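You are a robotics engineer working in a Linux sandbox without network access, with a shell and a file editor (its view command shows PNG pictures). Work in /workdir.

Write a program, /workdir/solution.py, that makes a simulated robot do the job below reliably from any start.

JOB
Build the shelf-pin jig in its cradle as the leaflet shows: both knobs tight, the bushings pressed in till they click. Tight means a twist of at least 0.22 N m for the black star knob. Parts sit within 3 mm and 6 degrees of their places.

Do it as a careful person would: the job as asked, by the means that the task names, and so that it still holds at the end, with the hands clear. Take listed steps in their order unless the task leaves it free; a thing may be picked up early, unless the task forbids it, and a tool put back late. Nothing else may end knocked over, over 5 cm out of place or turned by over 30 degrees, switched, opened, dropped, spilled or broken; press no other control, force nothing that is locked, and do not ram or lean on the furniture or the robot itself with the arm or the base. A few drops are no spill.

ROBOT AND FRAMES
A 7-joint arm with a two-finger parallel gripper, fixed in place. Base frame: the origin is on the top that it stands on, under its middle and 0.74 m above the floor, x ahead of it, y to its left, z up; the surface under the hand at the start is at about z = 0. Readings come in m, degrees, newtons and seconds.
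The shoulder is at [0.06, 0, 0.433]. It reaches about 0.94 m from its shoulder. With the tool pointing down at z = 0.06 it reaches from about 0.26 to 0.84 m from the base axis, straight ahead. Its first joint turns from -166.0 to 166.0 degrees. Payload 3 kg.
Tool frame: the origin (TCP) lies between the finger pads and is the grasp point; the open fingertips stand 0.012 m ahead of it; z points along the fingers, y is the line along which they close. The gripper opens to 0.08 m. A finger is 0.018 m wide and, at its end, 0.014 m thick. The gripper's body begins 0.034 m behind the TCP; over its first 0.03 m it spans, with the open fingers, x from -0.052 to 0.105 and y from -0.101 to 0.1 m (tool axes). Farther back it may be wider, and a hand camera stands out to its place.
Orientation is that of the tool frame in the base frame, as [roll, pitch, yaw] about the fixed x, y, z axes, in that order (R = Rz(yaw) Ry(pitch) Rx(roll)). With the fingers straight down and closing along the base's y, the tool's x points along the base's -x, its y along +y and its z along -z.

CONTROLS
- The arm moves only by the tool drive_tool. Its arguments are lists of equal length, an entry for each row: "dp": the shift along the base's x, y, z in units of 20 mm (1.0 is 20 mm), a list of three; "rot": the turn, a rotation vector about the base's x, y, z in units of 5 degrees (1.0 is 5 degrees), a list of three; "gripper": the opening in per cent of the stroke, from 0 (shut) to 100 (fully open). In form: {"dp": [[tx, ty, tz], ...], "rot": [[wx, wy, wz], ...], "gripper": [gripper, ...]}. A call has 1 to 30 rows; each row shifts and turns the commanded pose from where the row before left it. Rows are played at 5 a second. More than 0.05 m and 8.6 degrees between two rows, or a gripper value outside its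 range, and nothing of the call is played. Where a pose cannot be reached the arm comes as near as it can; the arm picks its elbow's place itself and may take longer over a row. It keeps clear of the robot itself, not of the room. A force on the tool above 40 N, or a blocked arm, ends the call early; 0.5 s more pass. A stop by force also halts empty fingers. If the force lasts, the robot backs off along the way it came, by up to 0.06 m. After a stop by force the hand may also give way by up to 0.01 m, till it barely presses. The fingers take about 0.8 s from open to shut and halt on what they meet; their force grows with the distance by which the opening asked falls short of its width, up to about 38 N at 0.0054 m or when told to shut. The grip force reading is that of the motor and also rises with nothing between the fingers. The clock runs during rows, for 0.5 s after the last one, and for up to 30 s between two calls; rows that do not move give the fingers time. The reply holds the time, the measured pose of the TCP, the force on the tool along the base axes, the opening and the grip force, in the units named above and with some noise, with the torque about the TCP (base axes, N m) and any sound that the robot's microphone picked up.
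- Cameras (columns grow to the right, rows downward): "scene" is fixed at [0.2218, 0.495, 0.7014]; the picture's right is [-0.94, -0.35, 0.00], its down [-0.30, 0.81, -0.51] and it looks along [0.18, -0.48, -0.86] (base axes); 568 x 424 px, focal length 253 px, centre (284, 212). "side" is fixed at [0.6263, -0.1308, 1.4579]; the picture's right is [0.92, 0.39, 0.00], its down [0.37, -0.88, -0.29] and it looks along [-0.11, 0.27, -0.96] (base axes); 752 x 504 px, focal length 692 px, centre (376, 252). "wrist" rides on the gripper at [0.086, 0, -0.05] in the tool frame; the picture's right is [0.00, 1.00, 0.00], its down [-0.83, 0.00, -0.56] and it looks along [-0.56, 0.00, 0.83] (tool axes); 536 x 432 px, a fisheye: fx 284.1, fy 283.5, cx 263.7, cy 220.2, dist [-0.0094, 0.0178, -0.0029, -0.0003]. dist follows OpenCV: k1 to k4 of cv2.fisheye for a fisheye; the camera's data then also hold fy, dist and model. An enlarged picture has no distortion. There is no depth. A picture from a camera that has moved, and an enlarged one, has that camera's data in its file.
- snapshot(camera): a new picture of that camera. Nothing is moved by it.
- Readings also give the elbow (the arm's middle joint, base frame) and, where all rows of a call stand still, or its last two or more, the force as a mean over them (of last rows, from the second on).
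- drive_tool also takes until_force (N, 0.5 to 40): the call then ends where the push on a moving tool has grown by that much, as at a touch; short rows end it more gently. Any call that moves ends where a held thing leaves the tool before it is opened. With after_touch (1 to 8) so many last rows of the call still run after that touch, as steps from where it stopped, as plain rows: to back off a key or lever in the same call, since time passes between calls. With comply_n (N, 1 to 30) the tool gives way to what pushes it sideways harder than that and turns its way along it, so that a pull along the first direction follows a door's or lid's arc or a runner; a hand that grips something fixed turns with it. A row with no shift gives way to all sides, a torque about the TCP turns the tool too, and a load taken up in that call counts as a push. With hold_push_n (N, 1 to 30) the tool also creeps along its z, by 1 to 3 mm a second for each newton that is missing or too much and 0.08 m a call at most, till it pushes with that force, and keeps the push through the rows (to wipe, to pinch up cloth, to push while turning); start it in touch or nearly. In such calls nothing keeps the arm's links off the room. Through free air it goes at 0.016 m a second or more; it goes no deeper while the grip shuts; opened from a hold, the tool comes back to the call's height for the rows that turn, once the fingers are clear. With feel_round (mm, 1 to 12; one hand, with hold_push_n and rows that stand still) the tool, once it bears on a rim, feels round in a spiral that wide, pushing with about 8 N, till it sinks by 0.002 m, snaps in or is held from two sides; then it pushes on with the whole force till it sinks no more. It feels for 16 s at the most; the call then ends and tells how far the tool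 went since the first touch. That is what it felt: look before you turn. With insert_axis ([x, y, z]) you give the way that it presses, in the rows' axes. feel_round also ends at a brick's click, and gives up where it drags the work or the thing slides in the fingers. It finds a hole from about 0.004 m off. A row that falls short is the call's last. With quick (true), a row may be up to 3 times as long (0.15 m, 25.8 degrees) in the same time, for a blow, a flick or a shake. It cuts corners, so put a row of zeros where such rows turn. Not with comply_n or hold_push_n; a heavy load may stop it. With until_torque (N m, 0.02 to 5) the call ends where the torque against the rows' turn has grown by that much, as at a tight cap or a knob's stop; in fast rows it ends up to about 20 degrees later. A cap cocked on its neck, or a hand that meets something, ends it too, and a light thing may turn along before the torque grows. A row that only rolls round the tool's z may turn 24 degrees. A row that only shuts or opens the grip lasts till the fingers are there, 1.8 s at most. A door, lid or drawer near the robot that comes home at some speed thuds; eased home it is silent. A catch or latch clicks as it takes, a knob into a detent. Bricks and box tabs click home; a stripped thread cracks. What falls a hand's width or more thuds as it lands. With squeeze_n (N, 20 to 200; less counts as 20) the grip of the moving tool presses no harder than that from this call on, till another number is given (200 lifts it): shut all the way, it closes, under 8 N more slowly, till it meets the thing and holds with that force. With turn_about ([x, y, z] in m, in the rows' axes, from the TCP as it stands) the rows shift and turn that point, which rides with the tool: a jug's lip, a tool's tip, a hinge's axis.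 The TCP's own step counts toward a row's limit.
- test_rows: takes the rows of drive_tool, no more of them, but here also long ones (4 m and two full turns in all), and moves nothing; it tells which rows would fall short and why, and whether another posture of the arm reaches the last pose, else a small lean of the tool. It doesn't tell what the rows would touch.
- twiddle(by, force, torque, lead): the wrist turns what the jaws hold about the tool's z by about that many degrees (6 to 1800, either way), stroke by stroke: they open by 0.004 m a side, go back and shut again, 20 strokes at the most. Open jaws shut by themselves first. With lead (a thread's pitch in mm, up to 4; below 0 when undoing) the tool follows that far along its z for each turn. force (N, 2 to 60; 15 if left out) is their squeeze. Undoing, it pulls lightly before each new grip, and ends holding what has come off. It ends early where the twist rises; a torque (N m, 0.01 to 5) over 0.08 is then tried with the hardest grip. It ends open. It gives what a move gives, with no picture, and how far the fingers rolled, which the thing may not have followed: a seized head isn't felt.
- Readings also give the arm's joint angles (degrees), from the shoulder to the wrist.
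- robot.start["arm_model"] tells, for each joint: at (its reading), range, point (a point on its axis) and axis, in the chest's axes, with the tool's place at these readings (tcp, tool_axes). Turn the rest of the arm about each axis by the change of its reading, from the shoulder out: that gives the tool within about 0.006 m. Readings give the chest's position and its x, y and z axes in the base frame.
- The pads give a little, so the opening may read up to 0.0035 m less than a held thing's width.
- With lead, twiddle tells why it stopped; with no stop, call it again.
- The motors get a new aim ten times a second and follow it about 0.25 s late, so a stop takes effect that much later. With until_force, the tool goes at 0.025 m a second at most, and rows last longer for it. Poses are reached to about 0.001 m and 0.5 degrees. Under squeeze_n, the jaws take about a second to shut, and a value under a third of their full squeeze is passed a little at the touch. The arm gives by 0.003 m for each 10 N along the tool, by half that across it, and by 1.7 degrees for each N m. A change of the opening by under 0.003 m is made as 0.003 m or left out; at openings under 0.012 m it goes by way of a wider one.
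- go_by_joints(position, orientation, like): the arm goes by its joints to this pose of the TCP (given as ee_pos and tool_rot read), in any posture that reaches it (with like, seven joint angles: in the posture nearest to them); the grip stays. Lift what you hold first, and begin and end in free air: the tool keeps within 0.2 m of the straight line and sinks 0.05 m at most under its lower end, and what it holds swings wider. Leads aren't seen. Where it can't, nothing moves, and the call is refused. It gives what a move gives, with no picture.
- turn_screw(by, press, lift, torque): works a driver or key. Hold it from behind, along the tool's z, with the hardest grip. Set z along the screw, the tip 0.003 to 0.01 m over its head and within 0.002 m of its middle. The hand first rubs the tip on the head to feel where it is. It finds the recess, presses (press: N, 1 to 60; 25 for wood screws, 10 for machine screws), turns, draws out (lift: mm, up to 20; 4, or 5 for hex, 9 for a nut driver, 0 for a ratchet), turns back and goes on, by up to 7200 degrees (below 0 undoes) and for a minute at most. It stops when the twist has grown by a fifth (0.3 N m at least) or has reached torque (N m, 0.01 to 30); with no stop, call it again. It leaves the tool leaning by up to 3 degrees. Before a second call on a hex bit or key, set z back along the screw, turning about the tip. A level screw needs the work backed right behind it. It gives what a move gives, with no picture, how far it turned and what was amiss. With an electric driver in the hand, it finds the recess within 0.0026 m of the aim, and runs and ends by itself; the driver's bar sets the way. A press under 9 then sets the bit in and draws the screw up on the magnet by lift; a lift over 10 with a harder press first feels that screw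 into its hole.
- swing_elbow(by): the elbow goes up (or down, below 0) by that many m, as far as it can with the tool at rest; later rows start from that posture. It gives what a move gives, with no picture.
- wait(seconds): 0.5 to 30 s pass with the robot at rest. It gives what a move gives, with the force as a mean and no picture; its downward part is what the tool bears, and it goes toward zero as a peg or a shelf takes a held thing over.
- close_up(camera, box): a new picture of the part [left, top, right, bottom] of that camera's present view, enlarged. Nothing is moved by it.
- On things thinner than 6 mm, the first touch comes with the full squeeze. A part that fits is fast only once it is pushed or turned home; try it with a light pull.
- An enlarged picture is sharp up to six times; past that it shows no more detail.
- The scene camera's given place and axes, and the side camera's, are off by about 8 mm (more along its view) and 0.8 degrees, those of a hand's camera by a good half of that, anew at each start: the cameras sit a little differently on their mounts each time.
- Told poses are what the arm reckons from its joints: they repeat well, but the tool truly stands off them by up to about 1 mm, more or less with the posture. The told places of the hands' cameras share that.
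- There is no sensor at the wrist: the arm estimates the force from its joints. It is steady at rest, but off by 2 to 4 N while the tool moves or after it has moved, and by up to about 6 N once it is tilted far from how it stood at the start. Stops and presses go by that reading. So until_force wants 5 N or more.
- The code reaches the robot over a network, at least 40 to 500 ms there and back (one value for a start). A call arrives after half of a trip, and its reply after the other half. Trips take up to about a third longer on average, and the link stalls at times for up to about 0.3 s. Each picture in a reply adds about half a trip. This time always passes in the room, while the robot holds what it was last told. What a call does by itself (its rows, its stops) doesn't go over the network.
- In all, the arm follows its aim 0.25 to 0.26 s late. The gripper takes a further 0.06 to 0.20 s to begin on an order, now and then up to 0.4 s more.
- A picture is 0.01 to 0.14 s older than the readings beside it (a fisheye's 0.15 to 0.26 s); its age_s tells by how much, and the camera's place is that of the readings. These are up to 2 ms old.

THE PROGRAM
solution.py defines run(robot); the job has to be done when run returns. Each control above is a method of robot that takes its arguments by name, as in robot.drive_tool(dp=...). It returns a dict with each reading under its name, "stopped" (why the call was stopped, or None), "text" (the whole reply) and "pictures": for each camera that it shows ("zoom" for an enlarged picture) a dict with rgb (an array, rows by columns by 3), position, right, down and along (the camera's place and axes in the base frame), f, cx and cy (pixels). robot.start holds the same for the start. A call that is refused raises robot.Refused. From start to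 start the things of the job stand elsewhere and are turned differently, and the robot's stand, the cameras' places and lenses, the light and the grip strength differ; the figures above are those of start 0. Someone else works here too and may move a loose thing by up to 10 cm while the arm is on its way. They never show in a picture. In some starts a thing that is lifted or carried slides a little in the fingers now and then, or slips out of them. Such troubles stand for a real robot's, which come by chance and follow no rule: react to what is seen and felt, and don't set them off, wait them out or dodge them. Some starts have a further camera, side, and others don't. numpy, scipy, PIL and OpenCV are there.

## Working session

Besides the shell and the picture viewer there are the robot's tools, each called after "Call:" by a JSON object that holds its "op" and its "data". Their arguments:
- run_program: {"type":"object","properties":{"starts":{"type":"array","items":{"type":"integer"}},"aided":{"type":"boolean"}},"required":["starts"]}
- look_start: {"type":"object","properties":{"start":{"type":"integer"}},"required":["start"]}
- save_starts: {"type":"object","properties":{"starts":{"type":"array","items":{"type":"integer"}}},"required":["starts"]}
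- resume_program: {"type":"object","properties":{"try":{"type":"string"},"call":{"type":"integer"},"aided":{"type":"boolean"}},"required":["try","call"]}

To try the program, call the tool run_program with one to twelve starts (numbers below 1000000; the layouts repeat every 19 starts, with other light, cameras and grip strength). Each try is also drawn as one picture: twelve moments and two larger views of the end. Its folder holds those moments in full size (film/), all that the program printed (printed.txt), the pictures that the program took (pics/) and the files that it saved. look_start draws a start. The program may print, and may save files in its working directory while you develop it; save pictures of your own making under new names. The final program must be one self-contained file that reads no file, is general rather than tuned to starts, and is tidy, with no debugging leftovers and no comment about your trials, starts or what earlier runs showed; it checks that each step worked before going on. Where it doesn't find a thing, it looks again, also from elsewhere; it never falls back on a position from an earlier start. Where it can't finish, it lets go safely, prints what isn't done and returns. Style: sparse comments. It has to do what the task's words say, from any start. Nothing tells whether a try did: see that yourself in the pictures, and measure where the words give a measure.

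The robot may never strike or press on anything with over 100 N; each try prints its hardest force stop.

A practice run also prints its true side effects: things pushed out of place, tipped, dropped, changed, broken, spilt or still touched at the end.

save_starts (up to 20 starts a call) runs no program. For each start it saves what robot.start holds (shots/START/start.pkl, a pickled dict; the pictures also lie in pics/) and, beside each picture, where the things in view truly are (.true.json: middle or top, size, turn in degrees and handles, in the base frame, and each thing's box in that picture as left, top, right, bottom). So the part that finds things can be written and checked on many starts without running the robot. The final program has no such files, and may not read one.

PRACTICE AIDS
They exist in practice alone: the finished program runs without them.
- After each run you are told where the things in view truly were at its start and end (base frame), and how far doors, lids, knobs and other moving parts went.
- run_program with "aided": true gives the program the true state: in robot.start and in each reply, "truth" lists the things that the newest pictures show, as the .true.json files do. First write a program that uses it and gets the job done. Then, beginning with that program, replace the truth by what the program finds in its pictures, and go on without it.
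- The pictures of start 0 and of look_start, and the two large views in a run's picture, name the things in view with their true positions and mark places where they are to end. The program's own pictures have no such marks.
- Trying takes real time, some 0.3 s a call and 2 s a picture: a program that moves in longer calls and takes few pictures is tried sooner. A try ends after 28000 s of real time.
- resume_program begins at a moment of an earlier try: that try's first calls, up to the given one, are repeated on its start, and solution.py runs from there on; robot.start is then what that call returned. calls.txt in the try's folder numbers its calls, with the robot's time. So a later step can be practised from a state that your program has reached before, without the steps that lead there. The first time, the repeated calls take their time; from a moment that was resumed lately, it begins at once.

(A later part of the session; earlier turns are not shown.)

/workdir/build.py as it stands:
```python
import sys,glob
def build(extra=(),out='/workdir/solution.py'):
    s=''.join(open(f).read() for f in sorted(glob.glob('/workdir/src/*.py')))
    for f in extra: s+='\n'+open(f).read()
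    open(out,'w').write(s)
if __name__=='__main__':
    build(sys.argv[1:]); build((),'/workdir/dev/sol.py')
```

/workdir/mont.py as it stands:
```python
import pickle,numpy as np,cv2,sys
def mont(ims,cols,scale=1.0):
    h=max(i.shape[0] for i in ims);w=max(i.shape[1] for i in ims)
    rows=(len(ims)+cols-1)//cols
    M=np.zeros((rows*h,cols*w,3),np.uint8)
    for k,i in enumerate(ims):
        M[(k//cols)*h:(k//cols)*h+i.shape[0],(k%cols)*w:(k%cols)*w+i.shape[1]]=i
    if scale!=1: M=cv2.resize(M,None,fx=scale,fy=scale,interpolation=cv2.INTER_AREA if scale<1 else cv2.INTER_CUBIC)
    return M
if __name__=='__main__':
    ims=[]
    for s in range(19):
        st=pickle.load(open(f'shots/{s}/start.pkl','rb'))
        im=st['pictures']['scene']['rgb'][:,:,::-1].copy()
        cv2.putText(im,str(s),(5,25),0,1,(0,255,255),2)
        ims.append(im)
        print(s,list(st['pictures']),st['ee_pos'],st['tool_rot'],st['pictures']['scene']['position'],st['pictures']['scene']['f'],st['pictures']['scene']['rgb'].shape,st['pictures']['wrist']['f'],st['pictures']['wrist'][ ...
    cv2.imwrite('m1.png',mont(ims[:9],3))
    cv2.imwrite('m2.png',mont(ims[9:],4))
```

```bash
cd /workdir && cat src/e_scene.py src/e_z_parts.py src/f_arm.py
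```

```text
# ---------------------------------------------------------------- what stands where

class Stand(Shape):
    """The robot's own stand, camera pole and lowest links."""
    name, marks = "stand", ()
    boxes = [STAND]
    cylinders = [(0, 0, 105, 0, 70), (-160, 180, 40, 100, 900), (-10, 0, 100, 100, 230), (60, 0, 80, 100, 330),
                 (60, 0, 125, 330, 500)]


class Walls(Shape):
    """Whatever may stand behind the table, at its ends, or well in front of it."""
    name, marks = "walls", ()

    def __init__(self, top):
        self.top = top[:, :2]
        self.bounds = np.array([[-9.0] * 3, [9.0] * 3])

    def distance(self, points):
        return np.minimum(points[..., :2] - self.top[0] + [0, 0.3], self.top[1] - points[..., :2]).min(-1)

    def contains(self, points, margin=0.0):
        return self.distance(points) < margin


class Thing:
    """doubts lists what a thing may be that was only glimpsed."""

    def __init__(self, shape, pose, doubts=()):
        self.shape, self.pose, self.doubts = shape, pose, doubts
        self.fitted = False

    @property
    def balls(self):
        return placed(self.shape.balls, self.pose)


class Scene:
    def __init__(self):
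        self.stand, self.walls = Thing(Stand(), level(0, 0, 0)), None
        self.things = [self.stand]

    def add(self, shape, pose, doubts=()):
        self.things.append(Thing(shape, pose, doubts))
        return self.things[-1]

    def forget(self, thing):
        self.things = [other for other in self.things if other is not thing]

    def all(self, shape):
        return [thing for thing in self.things if thing.shape is shape]

    def strays(self):
        """The small parts that are not built in yet."""
        return [thing for thing in self.things if isinstance(thing.shape, Turned) and not thing.fitted]

    def on_table(self, points, margin=0.0):
        return in_box(self.walls.pose.local(points)[..., :2], self.walls.shape.top, -margin)

    def clearance(self, balls, ignore=(), most=40 * MM):
        """The least gap between the balls and the things."""
        gap = most
        for thing in self.things:
            if thing not in ignore:
                local = thing.pose.local(balls[:, :3])
                near = in_box(local, thing.shape.bounds, balls[:, 3:] + max(gap, 0))
                if near.any():
                    gap = min(gap, np.min(thing.shape.distance(local[near]) - balls[near, 3]))
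        return gap

    def room(self, balls, ignore=(), most=40 * MM):
        """The least gap to the things or the table."""
        return min(self.clearance(balls, ignore, most), np.min(balls[:, 2] - balls[:, 3]))

    def hides(self, camera, points, ignore=()):
        """Which points have a thing between them and the camera."""
        hidden = np.zeros(len(points), bool)
        sight = points + np.geomspace(0.01, 1, 40)[:, None, None] * (camera - points)
        for thing in self.things:
            if thing not in ignore:
                hidden |= thing.shape.contains(thing.pose.local(sight)).any(0)
        return hidden

    def shows(self, view, points):
        shown = view.shows(points, 3 * MM)
        for leaflet in self.all(LEAFLET):
            shown &= ~LEAFLET.covers(leaflet.pose.local(points), leaflet.pose.local(view.camera.p))
        return shown


class Chart:
    """The table from above, put together from views."""
    CELL = 4 * MM

    def __init__(self, scene, views, centre, z, half=0.66):
        steps = np.arange(-half, half, self.CELL)
        self.scene, self.views = scene, views
        self.points = np.stack(np.broadcast_arrays(centre[0] + steps, centre[1] + steps[:, None], z), -1)
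        sums, weights = {}, 1e-3
        for view in views:
            weight = scene.shows(view, self.points) * (0.6 / norm(self.points - view.camera.p)) ** 6
            weights = weights + weight
            for name, layer in colours(view.sample(view.project(self.points), 0.9)).items():
                sums[name] = sums.get(name, 0.3e-3) + weight * layer
        self.layers = {name: np.float32(total / weights) for name, total in sums.items()}

    def blank(self, thing):
        """Makes the thing's place count neither for nor against what may lie under it."""
        covered = in_box(thing.pose.local(self.points)[..., :2], thing.shape.bounds[:, :2], 2 * MM)
        self.layers["wood"][covered] = 0.75 if thing.shape is PLATE else 0.3
        self.layers["table"][covered] = 0.9

    def matches(self, terms, turn_range, count):
        """The level poses at which each term's boxes best cover its material."""
        reach = max(norm(abs(box[:, :2]).max(0)) for _, boxes, _ in terms for box in boxes)
        steps = np.arange(-int(reach / self.CELL), int(reach / self.CELL) + 1) * self.CELL
        grid = np.stack(np.broadcast_arrays(steps, steps[:, None]), -1)
        yaws = np.arange(0, turn_range, 3)
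        scores = np.ones((len(yaws), *self.points.shape[:2]), np.float32)
        for score, yaw in zip(scores, yaws):
            local = grid @ about(2, yaw)[:2, :2]
            for material, boxes, power in terms:
                kernel = np.float32(np.any([in_box(local, box[:, :2]) for box in boxes], 0))
                score *= cv2.filter2D(self.layers[material], -1, kernel / kernel.sum()) ** power
        best = scores.max(0)
        for _ in range(count):
            row, column = np.unravel_index(best.argmax(), best.shape)
            yield level(*self.points[row, column, :2], 0, yaws[scores[:, row, column].argmax()])
            best[norm(self.points - self.points[row, column]) < 25 * MM] = 0

    def table(self, cradle):
        """The table top's frame, turned like the cradle, and its bounds in that frame."""
        top = np.uint8(self.layers["table"] + self.layers["wood"] > 0.8)
        labels, _ = ndimage.label(cv2.morphologyEx(cv2.medianBlur(top, 9), cv2.MORPH_OPEN, disc(12)))
        own = np.bincount(labels[norm(self.points - cradle.p) < 0.2], minlength=2)[1:].argmax() + 1
        points = self.points[(labels == own) | in_box(self.points[..., :2], STAND[:, :2], -0.04)]
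        frames = [level(0, 0, 0, cradle.yaw + yaw) for yaw in range(-20, 21)]
        spans = [np.percentile(frame.local(points[::3]), [0.1, 99.9], axis=0) for frame in frames]
        return min(zip(frames, spans), key=lambda pair: np.prod(np.ptp(pair[1], axis=0)[:2]))

    def find(self, shape):
        if shape is LEAFLET:
            terms = [("white", [box_mm(-205, 205, 4, 30, 0, 0)], 1), ("table", [box_mm(-205, 205, -25, -5, 0, 0)], 1),
                     *(("table", [box_mm(s * 222, s * 250, -5, 15, 0, 0)], 1) for s in (-1, 1))]
            poses = self.matches(terms, 360, 3)
        else:
            (x0, y0, _), (x1, y1, _) = shape.bounds / MM + [[-4], [4]]
            terms = [("blue" if shape is PLATE else "wood", shape.boxes, 3),
                     ("table", [box_mm(x, x + 12 * np.sign(x), y0, y1, 0, 0) for x in (x0, x1)], 1),
                     ("table", [box_mm(x0, x1, y, y + 12 * np.sign(y), 0, 0) for y in (y0, y1)], 1)]
            poses = [pose @ level(0, 0, -shape.bounds[0, 2], yaw) for pose in self.matches(terms, 180, 5)
                     for yaw in ((0, 180) if shape in (CRADLE, PLATE) else (0,))]
        return best_of(fit(shape, pose, nearest(self.views, pose.p), [14, 6, 3], [25, 25, 0, 0, 0, 5],
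                           view_slack=2 * MM, behind=self.scene.all(PLATE) * (shape is REST)) for pose in poses)


def disc(radius):
    return cv2.getStructuringElement(cv2.MORPH_ELLIPSE, (2 * radius + 1,) * 2)


def best_of(fits):
    return max(fits, key=lambda found: found.score)


def nearest(views, point, count=4):
    return sorted(views, key=lambda view: norm(view.camera.p - point) + 0.3 * ~view.shows(point))[:count]


def table_gain(views):
    pixels = np.concatenate([view.rgb[5:view.height // 2:4, 80:-80:4].reshape(-1, 3) for view in views]) + 1.0
    warm = pixels[:, 0] > 1.3 * pixels[:, 2]
    return TABLE_RGB / np.median(pixels[warm] if warm.mean() > 0.1 else pixels, 0)


# ---------------------------------------------------------------- small parts in pictures

Blob = namedtuple("Blob", "point shapes points")
PATCH_CELL, PATCH_HALF, PATCH_SHIFT, DIRECTIONS = 1.2 * MM, 32, 12, 16


def shadow(view, points, z):
    """Where the sight lines past the points meet a level plane, as a convex polygon (mm)."""
    camera = view.camera.p
    flat = camera + (points - camera) * ((z - camera[2]) / np.minimum(points[:, 2] - camera[2], -1e-3))[:, None]
    return cv2.convexHull(np.float32(flat[:, :2] / MM))[:, 0]


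def blobs(scene, view, centre, half, known):
    """Red or grey patches on the table that no known thing accounts for."""
    cell, z = 1.5 * MM, 17 * MM
    steps = np.arange(-half, half, cell)
    points = np.stack(np.broadcast_arrays(centre[0] + steps, centre[1] + steps[:, None], z), -1)
    pixels = view.project(points)
    rgb = view.sample(pixels, max(0.6, 0.4 * np.median(norm(np.diff(pixels[len(steps) // 2], axis=0)))))
    kind = colours(rgb)
    free = np.uint8(scene.shows(view, points) & scene.on_table(points, 10 * MM))
    for mark in (thing.pose(mark) for thing in known for mark in thing.shape.marks):
        corners = (shadow(view, mark, z) * MM - points[0, 0, :2]) / cell
        cv2.fillConvexPoly(free, np.int32(np.rint(np.clip(corners, -9999, 9999))), 0)
    free = cv2.erode(free, disc(2)) > 0
    found = []
    for colour in ("red", "grey"):
        mask = ndimage.binary_fill_holes(cv2.morphologyEx(np.uint8(kind[colour] > 0.5), cv2.MORPH_CLOSE, disc(1)) & free)
        depth = ndimage.distance_transform_edt(mask)
        labels, _ = ndimage.label(mask)
        while depth.max() * cell > 2.9 * MM and len(found) < 30:
            peak = np.unravel_index(depth.argmax(), depth.shape)
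            patch, reach = labels == labels[peak], depth[peak] * cell
            own = patch & (norm(points - points[peak]) < max(18 * MM, 1.9 * reach))
            if patch.sum() * cell ** 2 > 5000 * MM ** 2:
                depth[patch] = 0
                continue
            depth[own] = 0
            if own.sum() * cell ** 2 > 60 * MM ** 2:
                light = np.median(rgb[own].mean(1)) / TABLE_RGB.mean()
                shapes = ([PIN] if colour == "red" else [WASHER, BUSHING] if light > 1.7 and reach > 11.5 * MM
                          else [KNOB, BUSHING] if light < 0.6 or reach > 12.5 * MM and light < 1.2
                          else [BUSHING, WASHER, KNOB])
                found.append(Blob(points[own].mean(0), shapes, points[own]))
    return found


@functools.cache
def aspects(shape):
    """The shape's edges from all sides: its axes to the line of sight, and cells in a patch."""
    tints = np.unique(shape.edges(np.ones(3)).tint, axis=0)
    found = []
    for tilt, spin in itertools.product(range(0, 181, 10), shape.spins):
        axes = about(0, tilt) @ about(2, spin)
        edges = shape.visible(-0.2 * axes[2])
        point, along, out = (column @ axes.T for column in edges[:3])
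        point = point * (0.2 / (0.2 + point[:, 2:])) / PATCH_CELL
        normal = np.cross(along, UP)
        normal = normal * np.sign(np.sum(normal * out, 1))[:, None]
        keep = np.unique(np.rint(point[:, :2]), axis=0, return_index=True)[1]
        tint = norm(edges.tint[keep, None] - tints).argmin(1)
        rolls = np.arange(0, 360, 10)
        x, y, _ = np.moveaxis(np.rint(about(2, rolls) @ point[keep].T).astype(int) + PATCH_HALF - PATCH_SHIFT, 1, 0)
        way = np.rint((bearing(normal[keep].T) + rolls[:, None]) * DIRECTIONS / 360).astype(int) % DIRECTIONS
        found.append((about(2, rolls) @ axes, (tint, way, y, x)))
    return tints, found


def likely_poses(shape, view, point, count):
    """The poses near the point whose edges best match the view."""
    frame = Pose(swing(UP, unit(point - view.camera.p)), point)
    steps = np.arange(-2 * PATCH_HALF, 2 * PATCH_HALF + 1) * PATCH_CELL / 2
    pixels = view.project(frame(np.stack(np.broadcast_arrays(steps, steps[:, None], 0.0), -1)))
    patch = view.sample(pixels, max(0.6, 0.6 * norm(pixels[0, 1] - pixels[0, 0])))
    slope = np.stack(np.gradient(patch, axis=(1, 0)), -1) / (patch.mean(2) + 40)[..., None, None]
    ways = heading(np.arange(DIRECTIONS) * 360 / DIRECTIONS)[:, :2]
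    tints, views = aspects(shape)
    responses = []
    for tint in tints:
        own = np.einsum("yxcd,c->yxd", slope, tint)[:, :, None] if tint.any() else slope
        fall = -np.einsum("yxcd,wd->wyxc", own, ways)
        strength = np.maximum(fall[..., 0], 0) if tint.any() else norm(fall)
        strength = strength / (strength + 0.04) * (strength / (norm(norm(own)) + 1e-9)) ** 4
        responses.append(ndimage.maximum_filter(strength, (1, 3, 3))[:, ::2, ::2])
    windows = np.lib.stride_tricks.sliding_window_view(np.uint8(255 * np.array(responses)), (2 * PATCH_SHIFT + 1,) * 2, (2, 3))
    ranked = []
    for rolled, cells in views:
        for axes, score in zip(rolled, windows[cells].sum(1, dtype=np.uint16)):
            y, x = np.array(np.unravel_index(score.argmax(), score.shape)) - PATCH_SHIFT
            ranked.append((score.max() / (len(cells[0]) + 25), frame @ Pose(axes, np.array([x, y, 0]) * PATCH_CELL)))
    chosen = []
    for _, pose in sorted(ranked, key=lambda entry: -entry[0]):
        if all(angle(pose.axis, other.axis) > 25 for other in chosen):
            chosen.append(pose)
        if len(chosen) == count:
            break
    return chosen


def recognise(scene, blob, views):
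    """Which part the first view's blob is, and how it lies."""
    camera, best = views[0].camera.p, (None, Fit(None, 0.0))
    for shape in blob.shapes:
        fits = []
        for pose in likely_poses(shape, views[0], blob.point, 6):
            rise = (pose.p - camera) / (pose.p - camera)[2] * MM
            pose = pose.moved(rise * 60)
            while scene.room(placed(shape.balls, pose)) > 0.5 * MM:
                pose = pose.moved(-rise)
            rough = best_of(fit(shape, pose.moved(rise * height), views, [4, 2], [5, 5, 4, 5, 5, 5], view_slack=0.4 * MM)
                            for height in (0, 8, -8) if height >= 0 or pose.p[2] > 20 * MM)
            found = fit(shape, rough.pose, views, [2, 1.5, 1], [3, 3, 3, 10, 10, 10], view_slack=0.4 * MM)
            hull = shadow(views[0], found.pose(shape.points), blob.point[2])
            share = np.mean([cv2.pointPolygonTest(hull, p[:2] / MM, True) > -1.5 for p in blob.points])
            sunk = -scene.room(placed(shape.balls, found.pose)) / MM
            fits.append(Fit(found.pose, found.score * min(1.0, share / 0.9) * (1 - 0.4 * ramp(sunk, 2.5, 6))))
        if best_of(fits).score > best[1].score:
            best = shape, best_of(fits)
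        if best[1].score > 0.58:
            break
    return best


# ---------------------------------------------------------------- moving

class Arm:
    """The robot's controls, and ways for it that keep clear of the scene."""

    def __init__(self, robot, scene):
        self.robot, self.scene = robot, scene
        self.load = None
        self.read(robot.start)
        self.opening = self.width
        self.eye = Eye(robot.snapshot(camera="wrist")["pictures"]["wrist"], self.pose)

    def read(self, reply):
        axes = Rotation.from_euler("xyz", reply["tool_rot"], degrees=True).as_matrix()
        self.pose = Pose(axes, np.array(reply["ee_pos"], float))
        self.joints = np.array(reply["joint angles"], float)
        self.width, self.force = reply["gripper_width"], np.array(reply["force"], float)
        self.stopped, self.text = reply.get("stopped"), reply.get("text", "")
        if self.load and self.opening == 0 and self.width < self.load.shape.width / 4:
            name, self.load = self.load.shape.name, None
            raise Trouble(f"the {name} slipped out of the fingers")

    def rows(self, start, goal, speed=0.2, rest=0):
        shift, twist = goal.p - start.p, np.degrees(turn_of(goal.R @ start.R.T))
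        count = int(np.clip(np.ceil(max(5 * norm(shift) / speed, norm(twist) / 7)), 1, 30 - rest))
        return dict(dp=[(shift / 0.02 / count).tolist()] * count + [[0, 0, 0]] * rest,
                    rot=[(twist / 5 / count).tolist()] * count + [[0, 0, 0]] * rest,
                    gripper=[min(100.0, float(100 * self.opening / STROKE))] * (count + rest))

    def move(self, goal, speed=0.12, rest=1, **options):
        """Goes straight to the goal; tells whether nothing stopped it."""
        self.read(self.robot.drive_tool(**self.rows(self.pose, goal, speed, rest), **options))
        return not self.stopped

    def stay(self, rows=1, **options):
        self.move(self.pose, rest=rows - 1, **options)

    def can_move(self, goal):
        return "fall short" not in self.robot.test_rows(**self.rows(self.pose, goal))["text"]

    def grip(self, opening):
        self.opening = min(opening, STROKE)
        self.stay()

    def snapshot(self):
        picture = self.robot.snapshot(camera="wrist")["pictures"]["wrist"]
        return View(picture, self.eye, self.eye.note(picture, self.pose), self.width)

    def preview(self, tool):
        return View(self.eye.lens, self.eye, tool @ self.eye.told_mount, self.width)

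    def close_up(self, points, margin):
        """An enlarged picture of the points and the margin round them."""
        lens = self.preview(self.pose)
        pixels = lens.project(np.reshape(points, (-1, 1, 3)) + margin * np.r_[lens.camera.R.T, -lens.camera.R.T])
        low, high = pixels.min((0, 1)), pixels.max((0, 1))
        size = np.array([lens.width, lens.height])
        half = np.clip((high - low) / 2, 30, size / 2)
        middle = np.clip((low + high) / 2, half, size - half)
        box = [int(v) for v in np.r_[middle - half, middle + half]]
        picture = self.robot.close_up(camera="wrist", box=box)["pictures"]["zoom"]
        return View(picture, self.eye, self.eye.note(picture, self.pose), self.width)

    def body(self):
        """The hand and what it holds, in the tool's frame."""
        return np.r_[hand(self.width), self.load.balls] if self.load else hand(self.width)

    def carried(self):
        return [Thing(self.load.shape, self.pose @ self.load.pose)] if self.load else []

    def least_gap(self, body, way, ignore=()):
        """The clearance along straight legs through the given poses."""
        poses = [between(a, b, share) for a, b in zip(way, way[1:])
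                 for share in np.linspace(0, 1, int(norm(b.p - a.p) / 0.012) + 2)]
        return min(self.scene.clearance(placed(body, pose), ignore, 10 * MM) for pose in poses)

    def withdraw(self):
        """Goes from among the things into free air."""
        body, start = self.body(), self.pose
        if self.scene.room(placed(body, start)) > 30 * MM:
            return
        ways = [(k + height * 10, [start, start.moved(back * 0.04), start.moved(back * 0.04).lifted(height)])
                for k, back in enumerate((UP, -start.axis) if self.load else (-start.axis, UP))
                for height in (0.03, 0.07, 0.12)]
        for rise, reach, way in itertools.product((0.03, 0.015), (0.04, 0.08, 0.13), heading(np.arange(0, 360, 45))):
            aside = start.lifted(rise).moved(way * reach)
            ways.append((3 + 10 * reach - 30 * rise, [start, start.lifted(rise), aside, aside.lifted(0.12)]))

        def surcharge(way):
            if self.posture(way[-1]) is None:
                return None
            gap = self.least_gap(body, [between(*way[:2], 0.3), *way[1:]])
            return max(0, 6 - gap / MM) + max(0, 38 - self.scene.room(placed(body, way[-1])) / MM) / 5

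        way = next(cheapest(ways, surcharge), ways[0][1])
        for before, pose in zip(way, way[1:]):
            if not self.move(pose, 0.06 if before is start else 0.12, rest=0):
                raise Trouble("the hand is caught")

    def links_room(self, joints):
        links = forward(joints)[1]
        return min(self.scene.room(links[:3], [self.scene.stand]), self.scene.room(links[3:]),
                   links[:, 0].min() + 0.22)

    def posture(self, tool, near=None, pull=0.003):
        """The easiest joint angles that reach the pose with the links clear, or None."""
        options = postures(tool)
        cost = strain(options) + pull * norm(options - (self.joints if near is None else near))
        for joints in options[np.argsort(cost)][:60:3]:
            if self.links_room(joints) > 5 * MM:
                return joints
        return None

    def route(self, goal):
        """Joint angles to pass through on a clear way to the goal's, or None."""
        body = self.body()

        def room(joints):
            return min(self.scene.room(placed(body, forward(joints)[0])), self.links_room(joints) + 15 * MM)

        def clear(a, b):
            need = min(25 * MM, 0.7 * room(a), 0.7 * room(b)) - 0.5 * MM
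            steps = np.linspace(a, b, int(abs(b - a).sum() / 7) + 3)[1:-1]
            return all(room(joints) >= need for joints in (*steps[2::4], *steps))

        if clear(self.joints, goal):
            return [goal]
        for height in (0.2, 0.3, 0.42, 0.55):
            vias = [self.overhead(joints, height) for joints in (self.joints, goal)]
            vias = [via for via in vias if via is not None and room(via) > 30 * MM]
            for way in (vias[:1], vias[1:], vias):
                if way and all(map(clear, [self.joints, *way], [*way, goal])):
                    return [*way, goal]
        return None

    def overhead(self, joints, height):
        tool = forward(joints)[0]
        out = (tool.p - SHOULDER) * [1, 1, 0]
        place = SHOULDER * [1, 1, 0] + unit(out) * np.clip(norm(out), 0.2 + height / 2, 0.62) + UP * height
        return self.posture(Pose(swing(tool.axis, -UP) @ tool.R, place), joints, 0.1)

    def travel(self, tool, joints=None):
        """Goes to the pose through free air; tells whether it could."""
        joints = self.posture(tool) if joints is None else joints
        way = None if joints is None else self.route(joints)
        for stop in way or ():
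            legs = int(abs(stop - self.joints)[:6].max() / 55) + 1
            for like in np.linspace(self.joints, stop, legs + 1)[1:]:
                pose = tool if np.allclose(like, joints) else forward(like)[0]
                angles = Rotation.from_matrix(pose.R).as_euler("xyz", degrees=True)
                before = self.pose
                try:
                    self.read(self.robot.go_by_joints(position=pose.p.tolist(), orientation=angles.tolist(),
                                                      like=like.tolist()))
                except self.robot.Refused:
                    return False
                if self.stopped:
                    self.stay(4)
                    self.back_off(before)
        return bool(way)

    def back_off(self, before):
        """After a bump: goes back a little and keeps out of that place."""
        bump = self.pose
        self.move(between(bump, before, min(1.0, 0.08 / (norm(before.p - bump.p) + 1e-6))), 0.05)
        self.scene.add(Board("bump", 60, 60, 100), level(*(bump.p + unit(bump.p - before.p) * 0.1)))
        raise Trouble("the arm met something on its way")

    def look_at(self, point, distance, yaws=range(0, 360, 30), slants=(0, 15, 30, 45), ignore=()):
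        """Brings the camera to that distance from the point, with a free sight of it."""
        mount, body, options = self.eye.mount, self.body(), []
        sight = mount.R @ unit([0, -0.1, 1])
        for yaw, slant in itertools.product(yaws, slants):
            axes = tool_axes(yaw, angle(sight, UP) - slant)
            tool = Pose(axes, point - axes @ (mount.p + sight * distance))
            joints = self.posture(tool) if self.scene.room(placed(body, tool)) > 25 * MM else None
            if joints is not None:
                cost = strain(joints) + abs(joints - self.joints).max() / 60 + abs(slant - slants[0]) / 8
                options.append((cost, tool, joints))
        around = point + 25 * MM * heading(np.arange(0, 360, 90))
        ignore = [*ignore, *(thing for thing in self.scene.things if thing.shape.bounds[1, 2] < 45 * MM)]
        for _, tool, joints in sorted(options, key=lambda option: option[0]):
            if not self.scene.hides(tool(mount.p), around, ignore).any() and self.travel(tool, joints):
                self.stay()
                return True
        return False
```

```bash
cd /workdir && cat src/g_survey.py src/h_handling.py src/i_job.py
```

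```text
# ---------------------------------------------------------------- looking

class Lookout:
    """Finds the things and keeps the scene up to date."""
    HIGH = 0.42

    def __init__(self, arm):
        self.arm, self.scene = arm, arm.scene
        self.cradle = None

    def survey(self):
        views = self.look_round()
        self.find_table(views)
        views += self.calibrate()
        views += self.cover(self.spots(0.13), views)
        self.find_table(views)
        chart = Chart(self.scene, views, self.cradle.pose.p, 15 * MM)
        chart.blank(self.cradle)
        for shape in (BUSHING_HOLDER, KNOB_HOLDER, FENCE, PLATE, REST):
            found = chart.find(shape)
            LOG(shape.name, found)
            if found.score > 0.4:
                chart.blank(self.scene.add(shape, found.pose))
        for view in views:
            self.notice(view)
        LOG("noticed", self.scene.strays())

    def find_table(self, views):
        frame, top = Chart(self.scene, views, self.cradle.pose.p, 0, 0.95).table(self.cradle.pose)
        self.scene.forget(self.scene.walls)
        self.scene.walls = self.scene.add(Walls(top), frame)
        LOG("table", frame.yaw, (top - frame.local(self.cradle.pose.p))[:, :2].T.ravel())

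    def look_round(self):
        """Turns the camera round from high up, till the leaflet and the cradle are seen."""
        arm, views = self.arm, []
        arm.opening = STROKE
        arm.move(arm.pose.lifted(self.HIGH - arm.pose.p[2]))
        for place in (arm.pose.p, *(0.45 * heading(np.array([0, 50, -50])) + UP * self.HIGH)):
            for yaw in bearing(place - SHOULDER) + np.array([-85, 5, 95, 185]):
                if arm.travel(Pose(tool_axes(yaw), place)):
                    arm.stay()
                    views.append(arm.snapshot())
            arm.eye.gain = table_gain(views)
            found = Chart(self.scene, views, place, 0).find(LEAFLET)
            LOG("leaflet", found)
            if found.score > 0.55:
                leaflet = self.scene.add(LEAFLET, found.pose)
                found = Chart(self.scene, views, place, 12 * MM, 0.6).find(CRADLE)
                LOG("cradle", found)
                if found.score > 0.5:
                    self.cradle = self.scene.add(CRADLE, found.pose)
                    return views
                self.scene.forget(leaflet)
        raise Trouble("the cradle and its leaflet were not found")

    def calibrate(self):
        """Views of the cradle from all sides give its place and the camera's error."""
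        arm, cradle, wide, close = self.arm, self.cradle, [], []
        for yaw in bearing(cradle.pose.p - SHOULDER) + np.array([185, 95, 5, -85]):
            if any(arm.look_at(cradle.pose.p, distance, [yaw], (32, 20, 8, -5)) for distance in (0.3, 0.4)):
                wide.append(arm.snapshot())
                close.append(arm.close_up(cradle.pose(CRADLE.points), 5 * MM))
        for reaches in ([10, 5, 3], [2, 1.5, 1]):
            found = fit(CRADLE, cradle.pose, close, reaches, [20, 20, 0.4, 0, 0, 3], [8, 8, 8, 1, 1, 1], 0.3 * MM)
            cradle.pose = found.pose
            LOG("calibration", found, len(close), arm.eye.error[:3] / MM, np.degrees(arm.eye.error[3:]))
        if len(close) < 3 or found.score < 0.5:
            raise Trouble("the hand camera could not be checked against the cradle")
        return wide

    def spots(self, margin):
        """A grid of places on the table that are open to view."""
        x, y = np.meshgrid(np.arange(-0.4, 1.1, 0.04), np.arange(-1.1, 1.1, 0.04))
        spots = np.c_[x.ravel(), y.ravel(), np.full(x.size, 15 * MM)]
        spots = spots[self.scene.on_table(spots, margin) & (norm(spots) < 1) & ~in_box(spots + UP * 0.07, STAND)]
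        return spots[~in_box(self.scene.all(LEAFLET)[0].pose.local(spots), LEAFLET.bounds, 10 * MM)]

    def cover(self, spots, views=()):
        """Yields views of the spots that the given views leave unseen."""
        views = list(views)
        while True:
            for view in views:
                sight = view.camera.p - spots
                spots = spots[~(self.scene.shows(view, spots) & (norm(sight) < 0.53) & (angle(sight, UP) < 48))]
            crowd = norm(spots[:, None] - spots) < 0.2
            if crowd.sum(1).max(initial=0) < 3:
                return
            group = spots[crowd[(np.minimum(crowd.sum(1), 20) - 30 * norm(spots - self.arm.pose.p)).argmax()]]
            middle = group[norm(group - group.mean(0)).argmin()]
            spots = spots[norm(spots - middle) > 0.06]
            views = [self.arm.snapshot()] if self.arm.look_at(middle, 0.37) else []
            yield from views

    def notice(self, view):
        """Notes the small parts that the view shows, and drops those no longer there."""
        scene, camera = self.scene, view.camera.p

        def plain(point, ignore=()):
            around = point + 16 * MM * heading(np.arange(0, 360, 90))
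            return (norm(camera - point) < 0.56 and angle(camera - point, UP) < 52 and scene.shows(view, around).all()
                    and not scene.hides(camera, point[None] + UP * 4 * MM, ignore)[0])

        strays = scene.strays()
        known = [thing for thing in scene.things if thing not in strays] + self.arm.carried()
        seen = blobs(scene, view, camera, min(0.45, 1.6 * camera[2]), known)
        for thing in strays:
            if (not self.arm.load and plain(thing.pose.p + UP * 5 * MM, strays)
                    and all(norm((blob.points - thing.pose.p)[:, :2]).min() > 11 * MM for blob in seen)):
                LOG("gone", thing)
                scene.forget(thing)
        for blob in seen:
            match = min(scene.strays(), key=lambda thing: norm((thing.pose.p - blob.point)[:2]), default=None)
            if match and norm((match.pose.p - blob.point)[:2]) < match.shape.width / 2 + 13 * MM:
                continue
            if norm(camera - blob.point) < 0.6 and angle(camera - blob.point, UP) < 57:
                scene.add(blob.shapes[0], level(*blob.point[:2], 15 * MM), blob.shapes)

    def viewpoints(self, point, distance, count=2):
        """Yields a wide view from each of a few sides of the point."""
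        yaws = np.arange(0, 360, 30)
        for _ in range(count):
            if not any(self.arm.look_at(point, distance * further, yaws, (30, 18, 42, 5, 52)) for further in (1, 1.5, 2)):
                return
            yield self.arm.snapshot()
            yaws = yaws[angle(heading(yaws), -self.arm.pose.R[:, 0] * [1, 1, 0]) > 70]

    def inspect(self, point):
        """Finds out exactly which small parts lie round the point, and how."""
        scene, views, point = self.scene, [], np.r_[point[:2], max(point[2], 15 * MM)]
        for wide in self.viewpoints(point, 0.2):
            self.notice(wide)
            views.append(self.arm.close_up(point, 75 * MM))
        for thing in scene.strays():
            if norm((thing.pose.p - point)[:2]) < 55 * MM:
                scene.forget(thing)
        unexplained = []
        for order in itertools.permutations(views):
            tried = []
            while True:
                fresh = [blob for blob in blobs(scene, order[0], point, 0.09, scene.things)
                         if norm((blob.point - point)[:2]) < 62 * MM and all(norm(blob.point - p) > 6 * MM for p in tried)]
                if not fresh:
                    break
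                tried.append(fresh[0].point)
                shape, found = recognise(scene, fresh[0], order)
                LOG("  recognised", shape, found, fresh[0].shapes)
                if found.score > 0.42:
                    flipped = shape is WASHER and found.pose.tilt > 90
                    scene.add(shape, found.pose @ Pose(about(0, 180 * flipped), np.zeros(3)))

    def locate(self, shape):
        """Looks closely at the fence or the plate, wherever it has got to."""
        scene = self.scene
        for attempt in range(4):
            if not scene.all(shape):
                self.search(shape)
            thing, wide, close = scene.all(shape)[0], [], []
            for view in self.viewpoints(thing.pose.p, 0.3):
                wide.append(view)
                close.append(self.arm.close_up(thing.pose(shape.points), 20 * MM))
            starts = [thing.pose.lifted(rise * MM) @ Pose(about(2, yaw) @ about(0, roll), np.zeros(3))
                      for rise in (0, 10) for roll in (0, 14, -14) for yaw in (0, 180)]
            rough = [fit(shape, start, close, [14, 7, 4, 2], [20, 20, 10, 8, 4, 4], view_slack=0.5 * MM) for start in starts]
            found = fit(shape, best_of(rough).pose, close, [2, 1.5, 1], [3, 3, 3, 5, 2, 2], view_slack=0.3 * MM)
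            LOG("located", shape, found)
            if found.score > 0.5:
                thing.pose = found.pose
                for view in wide:
                    self.notice(view)
                return thing
            scene.forget(thing)
            self.pick_out(shape, wide, thing.pose.p)
        raise Trouble(f"the {shape.name} was not found")

    def pick_out(self, shape, views, centre):
        """Looks for the fence or the plate in wide views."""
        if views:
            chart = Chart(self.scene, views, centre, 15 * MM, 0.4)
            for thing in self.scene.things:
                if isinstance(thing.shape, (Cradle, Board, Rest)):
                    chart.blank(thing)
            found = chart.find(shape)
            LOG("picked out", shape, found)
            if found.score > 0.42:
                self.scene.add(shape, found.pose)

    def candidates(self, shape):
        return [thing for thing in self.scene.things
                if not thing.fitted and (thing.shape is shape or shape in thing.doubts)]

    def search(self, shape):
        """Goes over the table till something turns up that may be such a part."""
        for view in self.cover(self.spots(0.02)):
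            if isinstance(shape, Turned):
                self.notice(view)
            else:
                self.pick_out(shape, [view], view.camera.p)
            if self.candidates(shape):
                return
        raise Trouble(f"no {shape.name} was found")


# ---------------------------------------------------------------- taking and putting

def upright_pitch(axis):
    """The tool's pitch at which an axis, given in the tool's frame, stands upright."""
    return np.degrees(np.arctan2(axis[0], -axis[2]))


def ready(load):
    """Whether a part is held so that it can be built in."""
    axis = load.pose.axis
    if load.shape is PIN:
        return abs(axis[1]) < 0.1 and -38 < upright_pitch(axis) < 66
    return angle(axis, -UP) < (10 if isinstance(load.shape, Turned) else 4)


def round_grasps(thing):
    """Ways (cost, tool pose) to take a small part; those that let it be set upright come first."""
    shape, pose = thing.shape, thing.pose
    point = pose(UP * shape.grip_height)
    first = bearing(pose.axis) if 10 < pose.tilt < 170 else pose.yaw
    for yaw, pitch in itertools.product(first + np.arange(0, 360, 9), (0, 12, -12, 22, -22, -28, 32, 40, 47)):
        axes = tool_axes(yaw, pitch)
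        held = axes.T @ pose.R
        needed = upright_pitch(held[:, 2])
        reached = np.clip(needed, -30, 64 if shape is PIN else 48)
        cost = (abs(needed - reached) / 3 + (abs(pitch) + abs(reached)) / 25 + abs(held[1, 2]) * 25
                + 3 * (not ready(Thing(shape, Pose(held, point)))))
        if shape is KNOB:
            cost += 0.5 * abs(np.sin(np.radians(5 * bearing(held[1]))))
        for rise, aside in itertools.product((0, 1.5, 3, 5, 7), (0, 3, -3)):
            tool = Pose(axes, point - axes @ [aside * MM, 0, shape.grip_depth] + UP * rise * MM)
            if in_box(tool.local(point), box_mm(-6.5, 6.5, -1, 1, -5, 11.1)):
                yield cost + rise / 4 + abs(aside) / 3, tool


def bar_grasps(thing):
    """Ways (cost, tool pose) to take the fence or the plate across its width."""
    shape, pose = thing.shape, thing.pose
    for yaw, along, pitch, lean, rise in itertools.product(
            (0, 180), (0, 12, -12, 25, -25, 40, -40), (0, 12, -12, 25, -25, 38), (0, 8, -8, 15, -15, 21, -21),
            (0, 2, -3, -6)):
        axes = pose.R @ tool_axes(yaw, pitch, lean)
        point = pose([along * MM, 0, shape.grip_height + rise * MM])
        loss = rise + shape.width / MM / 2 * np.tan(np.radians(abs(lean)))
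        cost = abs(along) / 12 + abs(pitch) / 8 + abs(lean) / 3 + 3 * bool(pitch or lean) + abs(loss) / 2
        if loss < 6:
            yield cost, Pose(axes, point - axes[:, 2] * shape.grip_depth)


class Handler:
    """Takes parts, puts them down, and brings them over their places."""

    def __init__(self, arm, lookout):
        self.arm, self.lookout, self.scene = arm, lookout, arm.scene

    def approach(self, options, body, ignore=(), height=0.065):
        """Goes to hover over the best of the options (cost, tool pose), and returns that pose."""
        arm, scene = self.arm, self.scene

        def hover(tool):
            return tool.moved((UP if arm.load else -tool.axis) * height)

        def surcharge(tool):
            balls = placed(body, tool)
            if scene.clearance(balls, ignore, 2 * MM) < 0.8 * MM or np.min(balls[:, 2] - balls[:, 3]) < 0.8 * MM:
                return None
            joints = arm.posture(tool)
            if joints is None or arm.posture(hover(tool), joints, 1) is None:
                return None
            gap = arm.least_gap(body, [hover(tool), tool], ignore) / MM
            return None if gap < 0.8 else 6 / gap + strain(joints) / 2 + abs(joints - arm.joints).max() / 200

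        for tool in itertools.islice(cheapest(options, surcharge), 12):
            if arm.travel(hover(tool), arm.posture(hover(tool), arm.posture(tool), 1)) and arm.can_move(tool):
                return tool
        raise Trouble("there is no room for the hand")

    def take(self, thing):
        arm, shape = self.arm, thing.shape
        small = isinstance(shape, Turned)
        opening = shape.width + (12 if small and thing.pose.tilt < 10 else 16) * MM
        arm.grip(opening)
        tool = self.approach((round_grasps if small else bar_grasps)(thing), hand(opening, shape.width), [thing])
        LOG("grasp", thing, "tool", tool, arm.joints)
        arm.stay()
        view = arm.close_up(thing.pose.p, 35 * MM) if small else arm.snapshot()
        found = fit(shape, thing.pose, [view], [4, 2, 1], [3, 3, 0.3, 0, 0, 1])
        LOG("last look", found)
        if found.score < 0.36:
            self.lookout.notice(arm.snapshot())
            raise Trouble(f"the {shape.name} is not where it was")
        tool = found.pose @ thing.pose.inverse() @ tool
        thing.pose = found.pose
        arm.move(tool, 0.025, until_force=7)
        if norm(arm.pose.p - tool.p) > 3 * MM:
            raise Trouble(f"the fingers did not get round the {shape.name}")
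        held = arm.pose.inverse() @ thing.pose
        arm.grip(0)
        LOG("gripped", arm.width / MM, held)
        if not 0.7 * shape.width < arm.width < shape.width + 6 * MM:
            arm.grip(opening)
            raise Trouble(f"the fingers missed the {shape.name}")
        self.scene.forget(thing)
        arm.load = Thing(shape, held.moved([0, -held(UP * shape.grip_height)[1], 0]))
        arm.withdraw()
        self.check_hold()

    def check_hold(self):
        """Sees how the part lies in the fingers now."""
        arm, shape = self.arm, self.arm.load.shape
        arm.stay()
        small = isinstance(shape, Turned)
        view = arm.close_up(arm.pose(UP * 8 * MM), 28 * MM) if small else arm.snapshot()
        tool = view.tool
        starts = [tool @ Pose(about(1, pitch), UP * slide * MM) @ arm.load.pose
                  for pitch in (0, 12, -12) for slide in (0, 4)]
        rough = best_of(fit(shape, start, [view], [4, 2, 1], [2, 2, 2, 4, 4, 8], view_slack=0) for start in starts)
        found = fit(shape, rough.pose, [view], [1, 0.7, 0.5], [2, 2, 2, 4, 4, 4], view_slack=0)
        LOG("in hand", Fit(tool.inverse() @ found.pose, found.score), (tool.inverse() @ found.pose).axis, arm.width / MM)
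        if found.score > 0.3:
            arm.load.pose = tool.inverse() @ found.pose

    def release(self, by=10 * MM):
        """Opens the fingers; the part is part of the scene again."""
        arm = self.arm
        thing = self.scene.add(arm.load.shape, arm.pose @ arm.load.pose)
        arm.load = None
        arm.grip(arm.width + by)
        return thing

    def stance(self):
        """The tool's pose over the origin that sets the held part down most nearly upright."""
        load, body, options = self.arm.load, hand(self.arm.width, self.arm.width + 12 * MM), []
        for pitch, lean in itertools.product(range(-40, 56), range(-21, 22, 3)):
            tool = Pose(tool_axes(0, pitch, lean), np.zeros(3))
            part_low, hand_low = (np.min(balls[:, :3] @ tool.R[2] - balls[:, 3]) for balls in (load.balls, body))
            fall = max(0, part_low - hand_low + 1.5 * MM)
            cost = (tool @ load.pose).tilt / 3 + fall / MM / 2 + abs(pitch) / 60 + abs(lean) / 10
            options.append((cost, tool.lifted(fall - part_low)))
        return min(options, key=lambda option: option[0])[1]

    def park(self):
        """Sets the held part down on a free, handy piece of the table."""
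        arm, scene, stance = self.arm, self.scene, self.stance()
        body = np.r_[hand(arm.width, arm.width + 12 * MM), placed(arm.load.balls, Pose(np.eye(3), stance.R[2] * MM))]
        options = []
        for spot in self.lookout.spots(0.1) * [1, 1, 0]:
            if 0.33 < norm(spot) < 0.72:
                free = scene.clearance(np.array([[*spot[:2], 0.01, 0], [*spot[:2], 0.15, 0.08]]), most=0.13)
                cost = 8 * abs(norm(spot) - 0.52) + 2 * norm(spot - arm.pose.p) - 50 * free
                for yaw in range(0, 360, 30) if free > 0.04 else ():
                    tool = level(*spot, yaw) @ stance
                    part = placed(arm.load.balls, tool)
                    if scene.on_table(part[:, :3], 0.04).all():
                        options.append((cost - 200 * scene.clearance(part), tool))
        tool = self.approach(options, body, height=0.09)
        LOG("park", tool, tool @ arm.load.pose)
        arm.stay()
        self.lookout.notice(arm.snapshot())
        if scene.clearance(placed(body, tool)) < 3 * MM:
            raise Trouble("the place for setting down is taken")
        arm.move(tool.lifted(0.04), rest=0)
        arm.move(tool.lifted(-1 * MM), 0.015, until_force=6)
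        thing = self.release(12 * MM)
        arm.withdraw()
        return thing

    def choose(self, shape):
        """A part of that shape, freshly looked at."""
        if not isinstance(shape, Turned):
            return self.lookout.locate(shape)

        def promise(thing):
            return 3 * (thing.shape is not shape) + (thing.pose.tilt > 10) + norm(thing.pose.p - self.arm.pose.p)

        for _ in range(12):
            if not self.lookout.candidates(shape):
                self.lookout.search(shape)
            point = min(self.lookout.candidates(shape), key=promise).pose.p
            self.lookout.inspect(point)
            near = [thing for thing in self.lookout.candidates(shape)
                    if not thing.doubts and norm(thing.pose.p - point) < 0.06]
            if near:
                return min(near, key=promise)
        raise Trouble(f"no {shape.name} was found")

    def fetch(self, shape):
        """Ends holding such a part, ready to be built in."""
        for _ in range(6):
            if self.arm.load and not (self.arm.load.shape is shape and ready(self.arm.load)):
                self.park()
            if not self.arm.load:
                self.take(self.choose(shape))
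            if ready(self.arm.load):
                return
        raise Trouble(f"the {shape.name} could not be set upright")


# ---------------------------------------------------------------- the job

FENCE_SEAT = level(0, 18.85 * MM, 25 * MM)
PLATE_SEAT = level(0, -18 * MM, 19 * MM)


class Job:
    def __init__(self, robot):
        self.scene = Scene()
        self.arm = Arm(robot, self.scene)
        self.lookout = Lookout(self.arm)
        self.handler = Handler(self.arm, self.lookout)
        self.fence = self.plate = None

    def clear_cradle(self):
        """Takes away the small parts that the fence and the plate would meet or cover."""
        cradle, scene = self.lookout.cradle.pose, self.scene

        def in_the_way():
            return [thing for thing in scene.strays()
                    if in_box(cradle.local(thing.balls[:, :3]), box_mm(-146, 146, -38, 38, 0, 99)).any()]

        for _ in range(8):
            if not in_the_way():
                return
            if self.arm.load:
                self.handler.park()
            self.lookout.inspect(in_the_way()[0].pose.p)
            for thing in [thing for thing in in_the_way() if not thing.doubts][:1]:
                self.handler.take(thing)
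                self.handler.park()
        raise Trouble("the cradle could not be cleared")

    def bring(self, seat, yaws, height):
        """Brings the held part over its seat; returns the seat, turned as the part will go in."""
        arm = self.arm
        options = [(0, seat @ level(0, 0, 3 * MM, yaw) @ arm.load.pose.inverse()) for yaw in yaws]
        tool = self.handler.approach(options, hand(arm.width, arm.width + 8 * MM), height=height)
        LOG("bring", tool, arm.joints)
        return Pose((tool @ arm.load.pose).R, seat.p)

    def aim(self, pose, speed=0.05, **options):
        """Moves the held part to the pose."""
        done = self.arm.move(pose @ self.arm.load.pose.inverse(), speed, **options)
        LOG("  aim", (self.arm.carried()[0].pose.p - pose.p) / MM, np.degrees(turn_of(self.arm.carried()[0].pose.R @ pose.R.T)), self.arm.force)
        return done

    def set_fence(self):
        self.clear_cradle()
        self.handler.fetch(FENCE)
        seat = self.bring(self.lookout.cradle.pose @ FENCE_SEAT, (0, 180), 0.11)
        self.aim(seat.lifted(35 * MM), 0.1)
        self.aim(seat.lifted(16 * MM))
        self.aim(seat.lifted(-2 * MM), 0.012, until_force=10)
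        self.handler.release(14 * MM)
        self.arm.withdraw()
        self.fence = self.lookout.locate(FENCE)
        if abs((self.lookout.cradle.pose.inverse() @ self.fence.pose).yaw) > 90:
            self.fence.pose = self.fence.pose @ level(0, 0, 0, 180)
        LOG("fence in cradle", self.lookout.cradle.pose.inverse() @ self.fence.pose)
        self.fence.pose = level(*self.fence.pose.p[:2], FENCE_SEAT.p[2], self.fence.pose.yaw)
        self.fence.fitted = True

    def set_plate(self):
        self.handler.fetch(PLATE)
        seat = self.bring(self.fence.pose @ PLATE_SEAT, (0,), 0.1)
        self.handler.check_hold()
        self.aim(seat.lifted(50 * MM), 0.1)
        self.aim(seat.lifted(32 * MM))
        self.aim(seat.lifted(-2 * MM), 0.012, until_force=12)
        self.handler.release(14 * MM)
        self.arm.withdraw()
        self.plate = self.lookout.locate(PLATE)
        LOG("plate on fence", self.fence.pose.inverse() @ self.plate.pose)
        self.plate.pose = level(*self.plate.pose.p[:2], seat.p[2], self.plate.pose.yaw)
        self.plate.fitted = True

    def lower_part(self, shape, seat, entry):
        self.handler.fetch(shape)
        seat = self.bring(seat, range(0, 360, 15), 0.07)
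        self.aim(seat.lifted(entry + 14 * MM), 0.08)
        self.handler.check_hold()
        self.arm.close_up(seat.p + UP * (entry + shape.bounds[0, 2]), 45 * MM)
        self.aim(seat.lifted(entry + 4 * MM), 0.03)
        self.aim(seat.lifted(-1 * MM), 0.008, until_force=6)
        return seat
```

```bash
cd /workdir && cat dev/log.py dev/e3.py dev/util.py; ls dev runs
```

```text
import pickle as _pk, time as _tm, traceback as _tb
np.set_printoptions(suppress=True, precision=2, linewidth=220)
_S = dict(n=0, arm=None, tag='', truth=None, t0=_tm.time(), clock=0, calls=0)
def _fmt(a):
    if isinstance(a, Fit): return f"{_fmt(a.pose)} score {a.score:.2f}"
    if isinstance(a, Pose): return f"{np.round(a.p*1000,2)} yaw {a.yaw:.2f} tilt {a.tilt:.1f}" + (f"@{bearing(a.axis):.0f}" if 2 < a.tilt < 178 else "")
    if isinstance(a, Thing): return f"{a.shape.name} {_fmt(a.pose)}"
    if isinstance(a, Shape): return a.name
    if isinstance(a, (float, np.floating)): return f"{a:.4g}"
    if isinstance(a, (list, tuple)): return '[' + '; '.join(map(_fmt, a)) + ']'
    return str(a)
def LOG(*a):
    with open('log.txt', 'a') as f: f.write(f"[c{_S['calls']} {_S['clock']:.0f}s v{_S['n']}] " + ' '.join(map(_fmt, a)) + '\n')
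_STD = ('clock','ee_pos','tool_rot','force','wrist_torque','gripper_width','finger_force','joint angles','elbow','chest position','chest axes',"joints allow a turn about the tool's z of",'mean force')
class Spy:
    def __init__(s, r):
        s.r = r; s.start = r.start; s.Refused = r.Refused; _S['truth'] = r.start.get('truth')
    def __getattr__(s, name):
        def call(**k):
            _S['calls'] += 1
            try: r = getattr(s.r, name)(**k)
            except s.r.Refused as e:
                LOG('REFUSED', name, str(e)[:200], np.round(k.get('like', 0)), np.round(k.get('position', 0), 3)); raise
            _S['clock'] = r.get('clock', _S['clock'])
            if r.get('truth') is not None: _S['truth'] = r['truth']
            if 'ee_pos' in r:
                extra = [l[:260] for l in r['text'].split('\n') if l.split(':')[0] not in _STD and l.strip() and not l.startswith(('truth', 'stop'))]
                opts = {a: b for a, b in k.items() if a not in ('dp', 'rot', 'gripper', 'position', 'orientation', 'like')}
                line = ' '.join(map(_fmt, (name, opts or '', np.array(r['ee_pos']) * 1000, 'F', np.array(r['force']), 'w', r['gripper_width'] * 1000, (r['stopped'] or '')[:70], extra or '')))
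                with open('moves.txt', 'a') as f: f.write(f"[c{_S['calls']} {_S['clock']:.0f}s] {line} rot {r['tool_rot']} T {r['wrist_torque']} q {r['joint angles']}\n")
                if extra or r['stopped']: LOG('  ', line)
            elif name == 'test_rows' and 'fall short' in r['text']: LOG('   test_rows', r['text'][:250])
            return r
        return call
_vi = View.__init__
def _view_init(s, picture, eye, told, opening):
    _vi(s, picture, eye, told, opening)
    if picture is not eye.lens and _S.get('save', True):
        d = dict(picture); d['rgb'] = cv2.imencode('.png', picture['rgb'])[1]
        d.update(told=tuple(told), opening=opening, error=eye.error, gain=eye.gain, mount=tuple(eye.told_mount), tag=_S['tag'], truth=_S['truth'], clock=_S['clock'])
        arm = _S['arm']
        if arm: d.update(scene=[(t.shape.name, tuple(t.pose), {k: v for k, v in vars(t).items() if isinstance(v, (bool, int, float))}) for t in arm.scene.things], load=arm.load and (arm.load.shape.name, tuple(arm.load.pose)))
        _pk.dump(d, open(f"v{_S['n']:03d}.pkl", 'wb')); s.n = _S['n']; _S['n'] += 1
View.__init__ = _view_init
_ai = Arm.__init__
def _arm_init(s, *a):
    _ai(s, *a); _S['arm'] = s
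Arm.__init__ = _arm_init
def run(robot):
    j = Job(Spy(robot)); arm = j.arm
    def done(seat):
        t = j.handler.release(8 * MM); t.pose = seat; t.fitted = True; arm.withdraw(); arm.stay(); arm.close_up(seat.p, 0.03)
    try:
        j.lookout.survey(); j.set_fence(); j.set_plate()
        for x in FENCE.studs: done(j.lower_part(WASHER, j.fence.pose @ level(x * MM, 0, 28 * MM), 15 * MM))
        for x in FENCE.studs:
            seat = j.lower_part(KNOB, j.fence.pose @ level(x * MM, 0, 42 * MM), 9 * MM)
            load, arm.load = arm.load, None
            for k in range(3):
                arm.read(arm.robot.twiddle(by=900, torque=0.35, lead=1.25, force=20)); arm.close_up(seat.p, 0.03)
            arm.load = load; done(seat)
        for h in PLATE.bushing_holes:
            seat = j.lower_part(BUSHING, j.plate.pose @ level(h[0] * MM, h[1] * MM, 6 * MM), 11 * MM)
            j.aim(seat.lifted(-10 * MM), 0.006, until_force=28); done(seat)
        h = PLATE.pin_hole; done(j.lower_part(PIN, j.plate.pose @ level(h[0] * MM, h[1] * MM, 12 * MM), 12 * MM))
    except Exception: LOG(_tb.format_exc()); print('EXC')
    print('real', _tm.time() - _S['t0'], 'views', _S['n'])
import sys,glob,pickle; sys.path[:0]=['/workdir','/workdir/dev']
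import build; build.build((),'/workdir/dev/sol.py')
import sol
from sol import *
from mont import mont
np.set_printoptions(suppress=True,precision=2,linewidth=200)
def old_views(run,pat=None):
    L=pickle.load(open(glob.glob(f'/workdir/runs/{run}*')[0]+'/log.pkl','rb'))
    L=[p for p in L if abs(np.linalg.norm(p['position']-p['p'])-0.1)<0.02]
    eye=Eye(L[0],Pose(L[0]['R'],L[0]['p'])); V=[]
    for p in L:
        v=View(p,eye,eye.note(p,Pose(p['R'],p['p'])),p['gw']); v.tag=p['tag']; V.append(v)
    return eye,V
def draw(v,items,scale=1,im=None):
    if im is None: im=cv2.resize(v.rgb[:,:,::-1],None,fx=scale,fy=scale,interpolation=cv2.INTER_CUBIC)
    for shape,pose in items:
        e=shape.visible(pose.local(v.camera.p)); P=pose(e.point); P=P[v.shows(P)]
        for u in (v.project(P)+0.5)*scale-0.5: cv2.circle(im,(int(u[0]*16),int(u[1]*16)),12,(0,255,0),-1,cv2.LINE_AA,4)
    cv2.putText(im,getattr(v,'tag',''),(5,20),0,0.6,(0,255,255),2)
    return im
def ps(p): return f"{np.round(p.p*1000,2)} yaw {p.yaw:.2f} tilt {p.tilt:.2f}"
import os
class OldEye(Eye):
    def __init__(s,d): s.told_mount=Pose(*d['mount']); s.error=d['error']; s.gain=d['gain']; s.lens=None
def rundir(run): return sorted(glob.glob(f'/workdir/runs/{run}*' if '_' not in run else f'/workdir/runs/{run}'))[0]
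def new_views(run,idx=None):
    F=sorted(glob.glob(rundir(run)+'/v*.pkl')); eye=OldEye(pickle.load(open(F[-1],'rb'))); V=[]
    for k in (range(len(F)) if idx is None else idx):
        d=pickle.load(open(F[k],'rb')); d['rgb']=cv2.imdecode(d['rgb'],1)
        v=View(d,eye,Pose(*d['told']),d['opening']); v.tag=f"{k} {d['tag']}"; v.d=d; v.n=k; V.append(v)
    return eye,V
SH={s.name:s for s in vars(sol).values() if isinstance(s,Shape)}
def scene_of(v):
    sc=Scene()
    for n,p,a in v.d['scene'][1:]:
        if n in SH: vars(sc.add(SH[n],Pose(*p))).update(a)
    return sc
dev:
ba.py
e1.py
e2.py
e3.py
kin.py
layouts.py
lib0.py
log.py
m1.py
m2.py
parts.pkl
sol.py
t1.py
t2.py
t3.py
t4.py
util.py
x0.py

runs:
002_start0
004_start0
005_start0
006_start0
007_start0
008_start1
008_start2
008_start3
008_start4
008_start5
008_start6
009_start1
009_start6
010_start11
010_start12
010_start13
010_start16
010_start17
010_start3
010_start4
010_start7
011_start12
012_start17
012_start3
012_start4
013_start18
```

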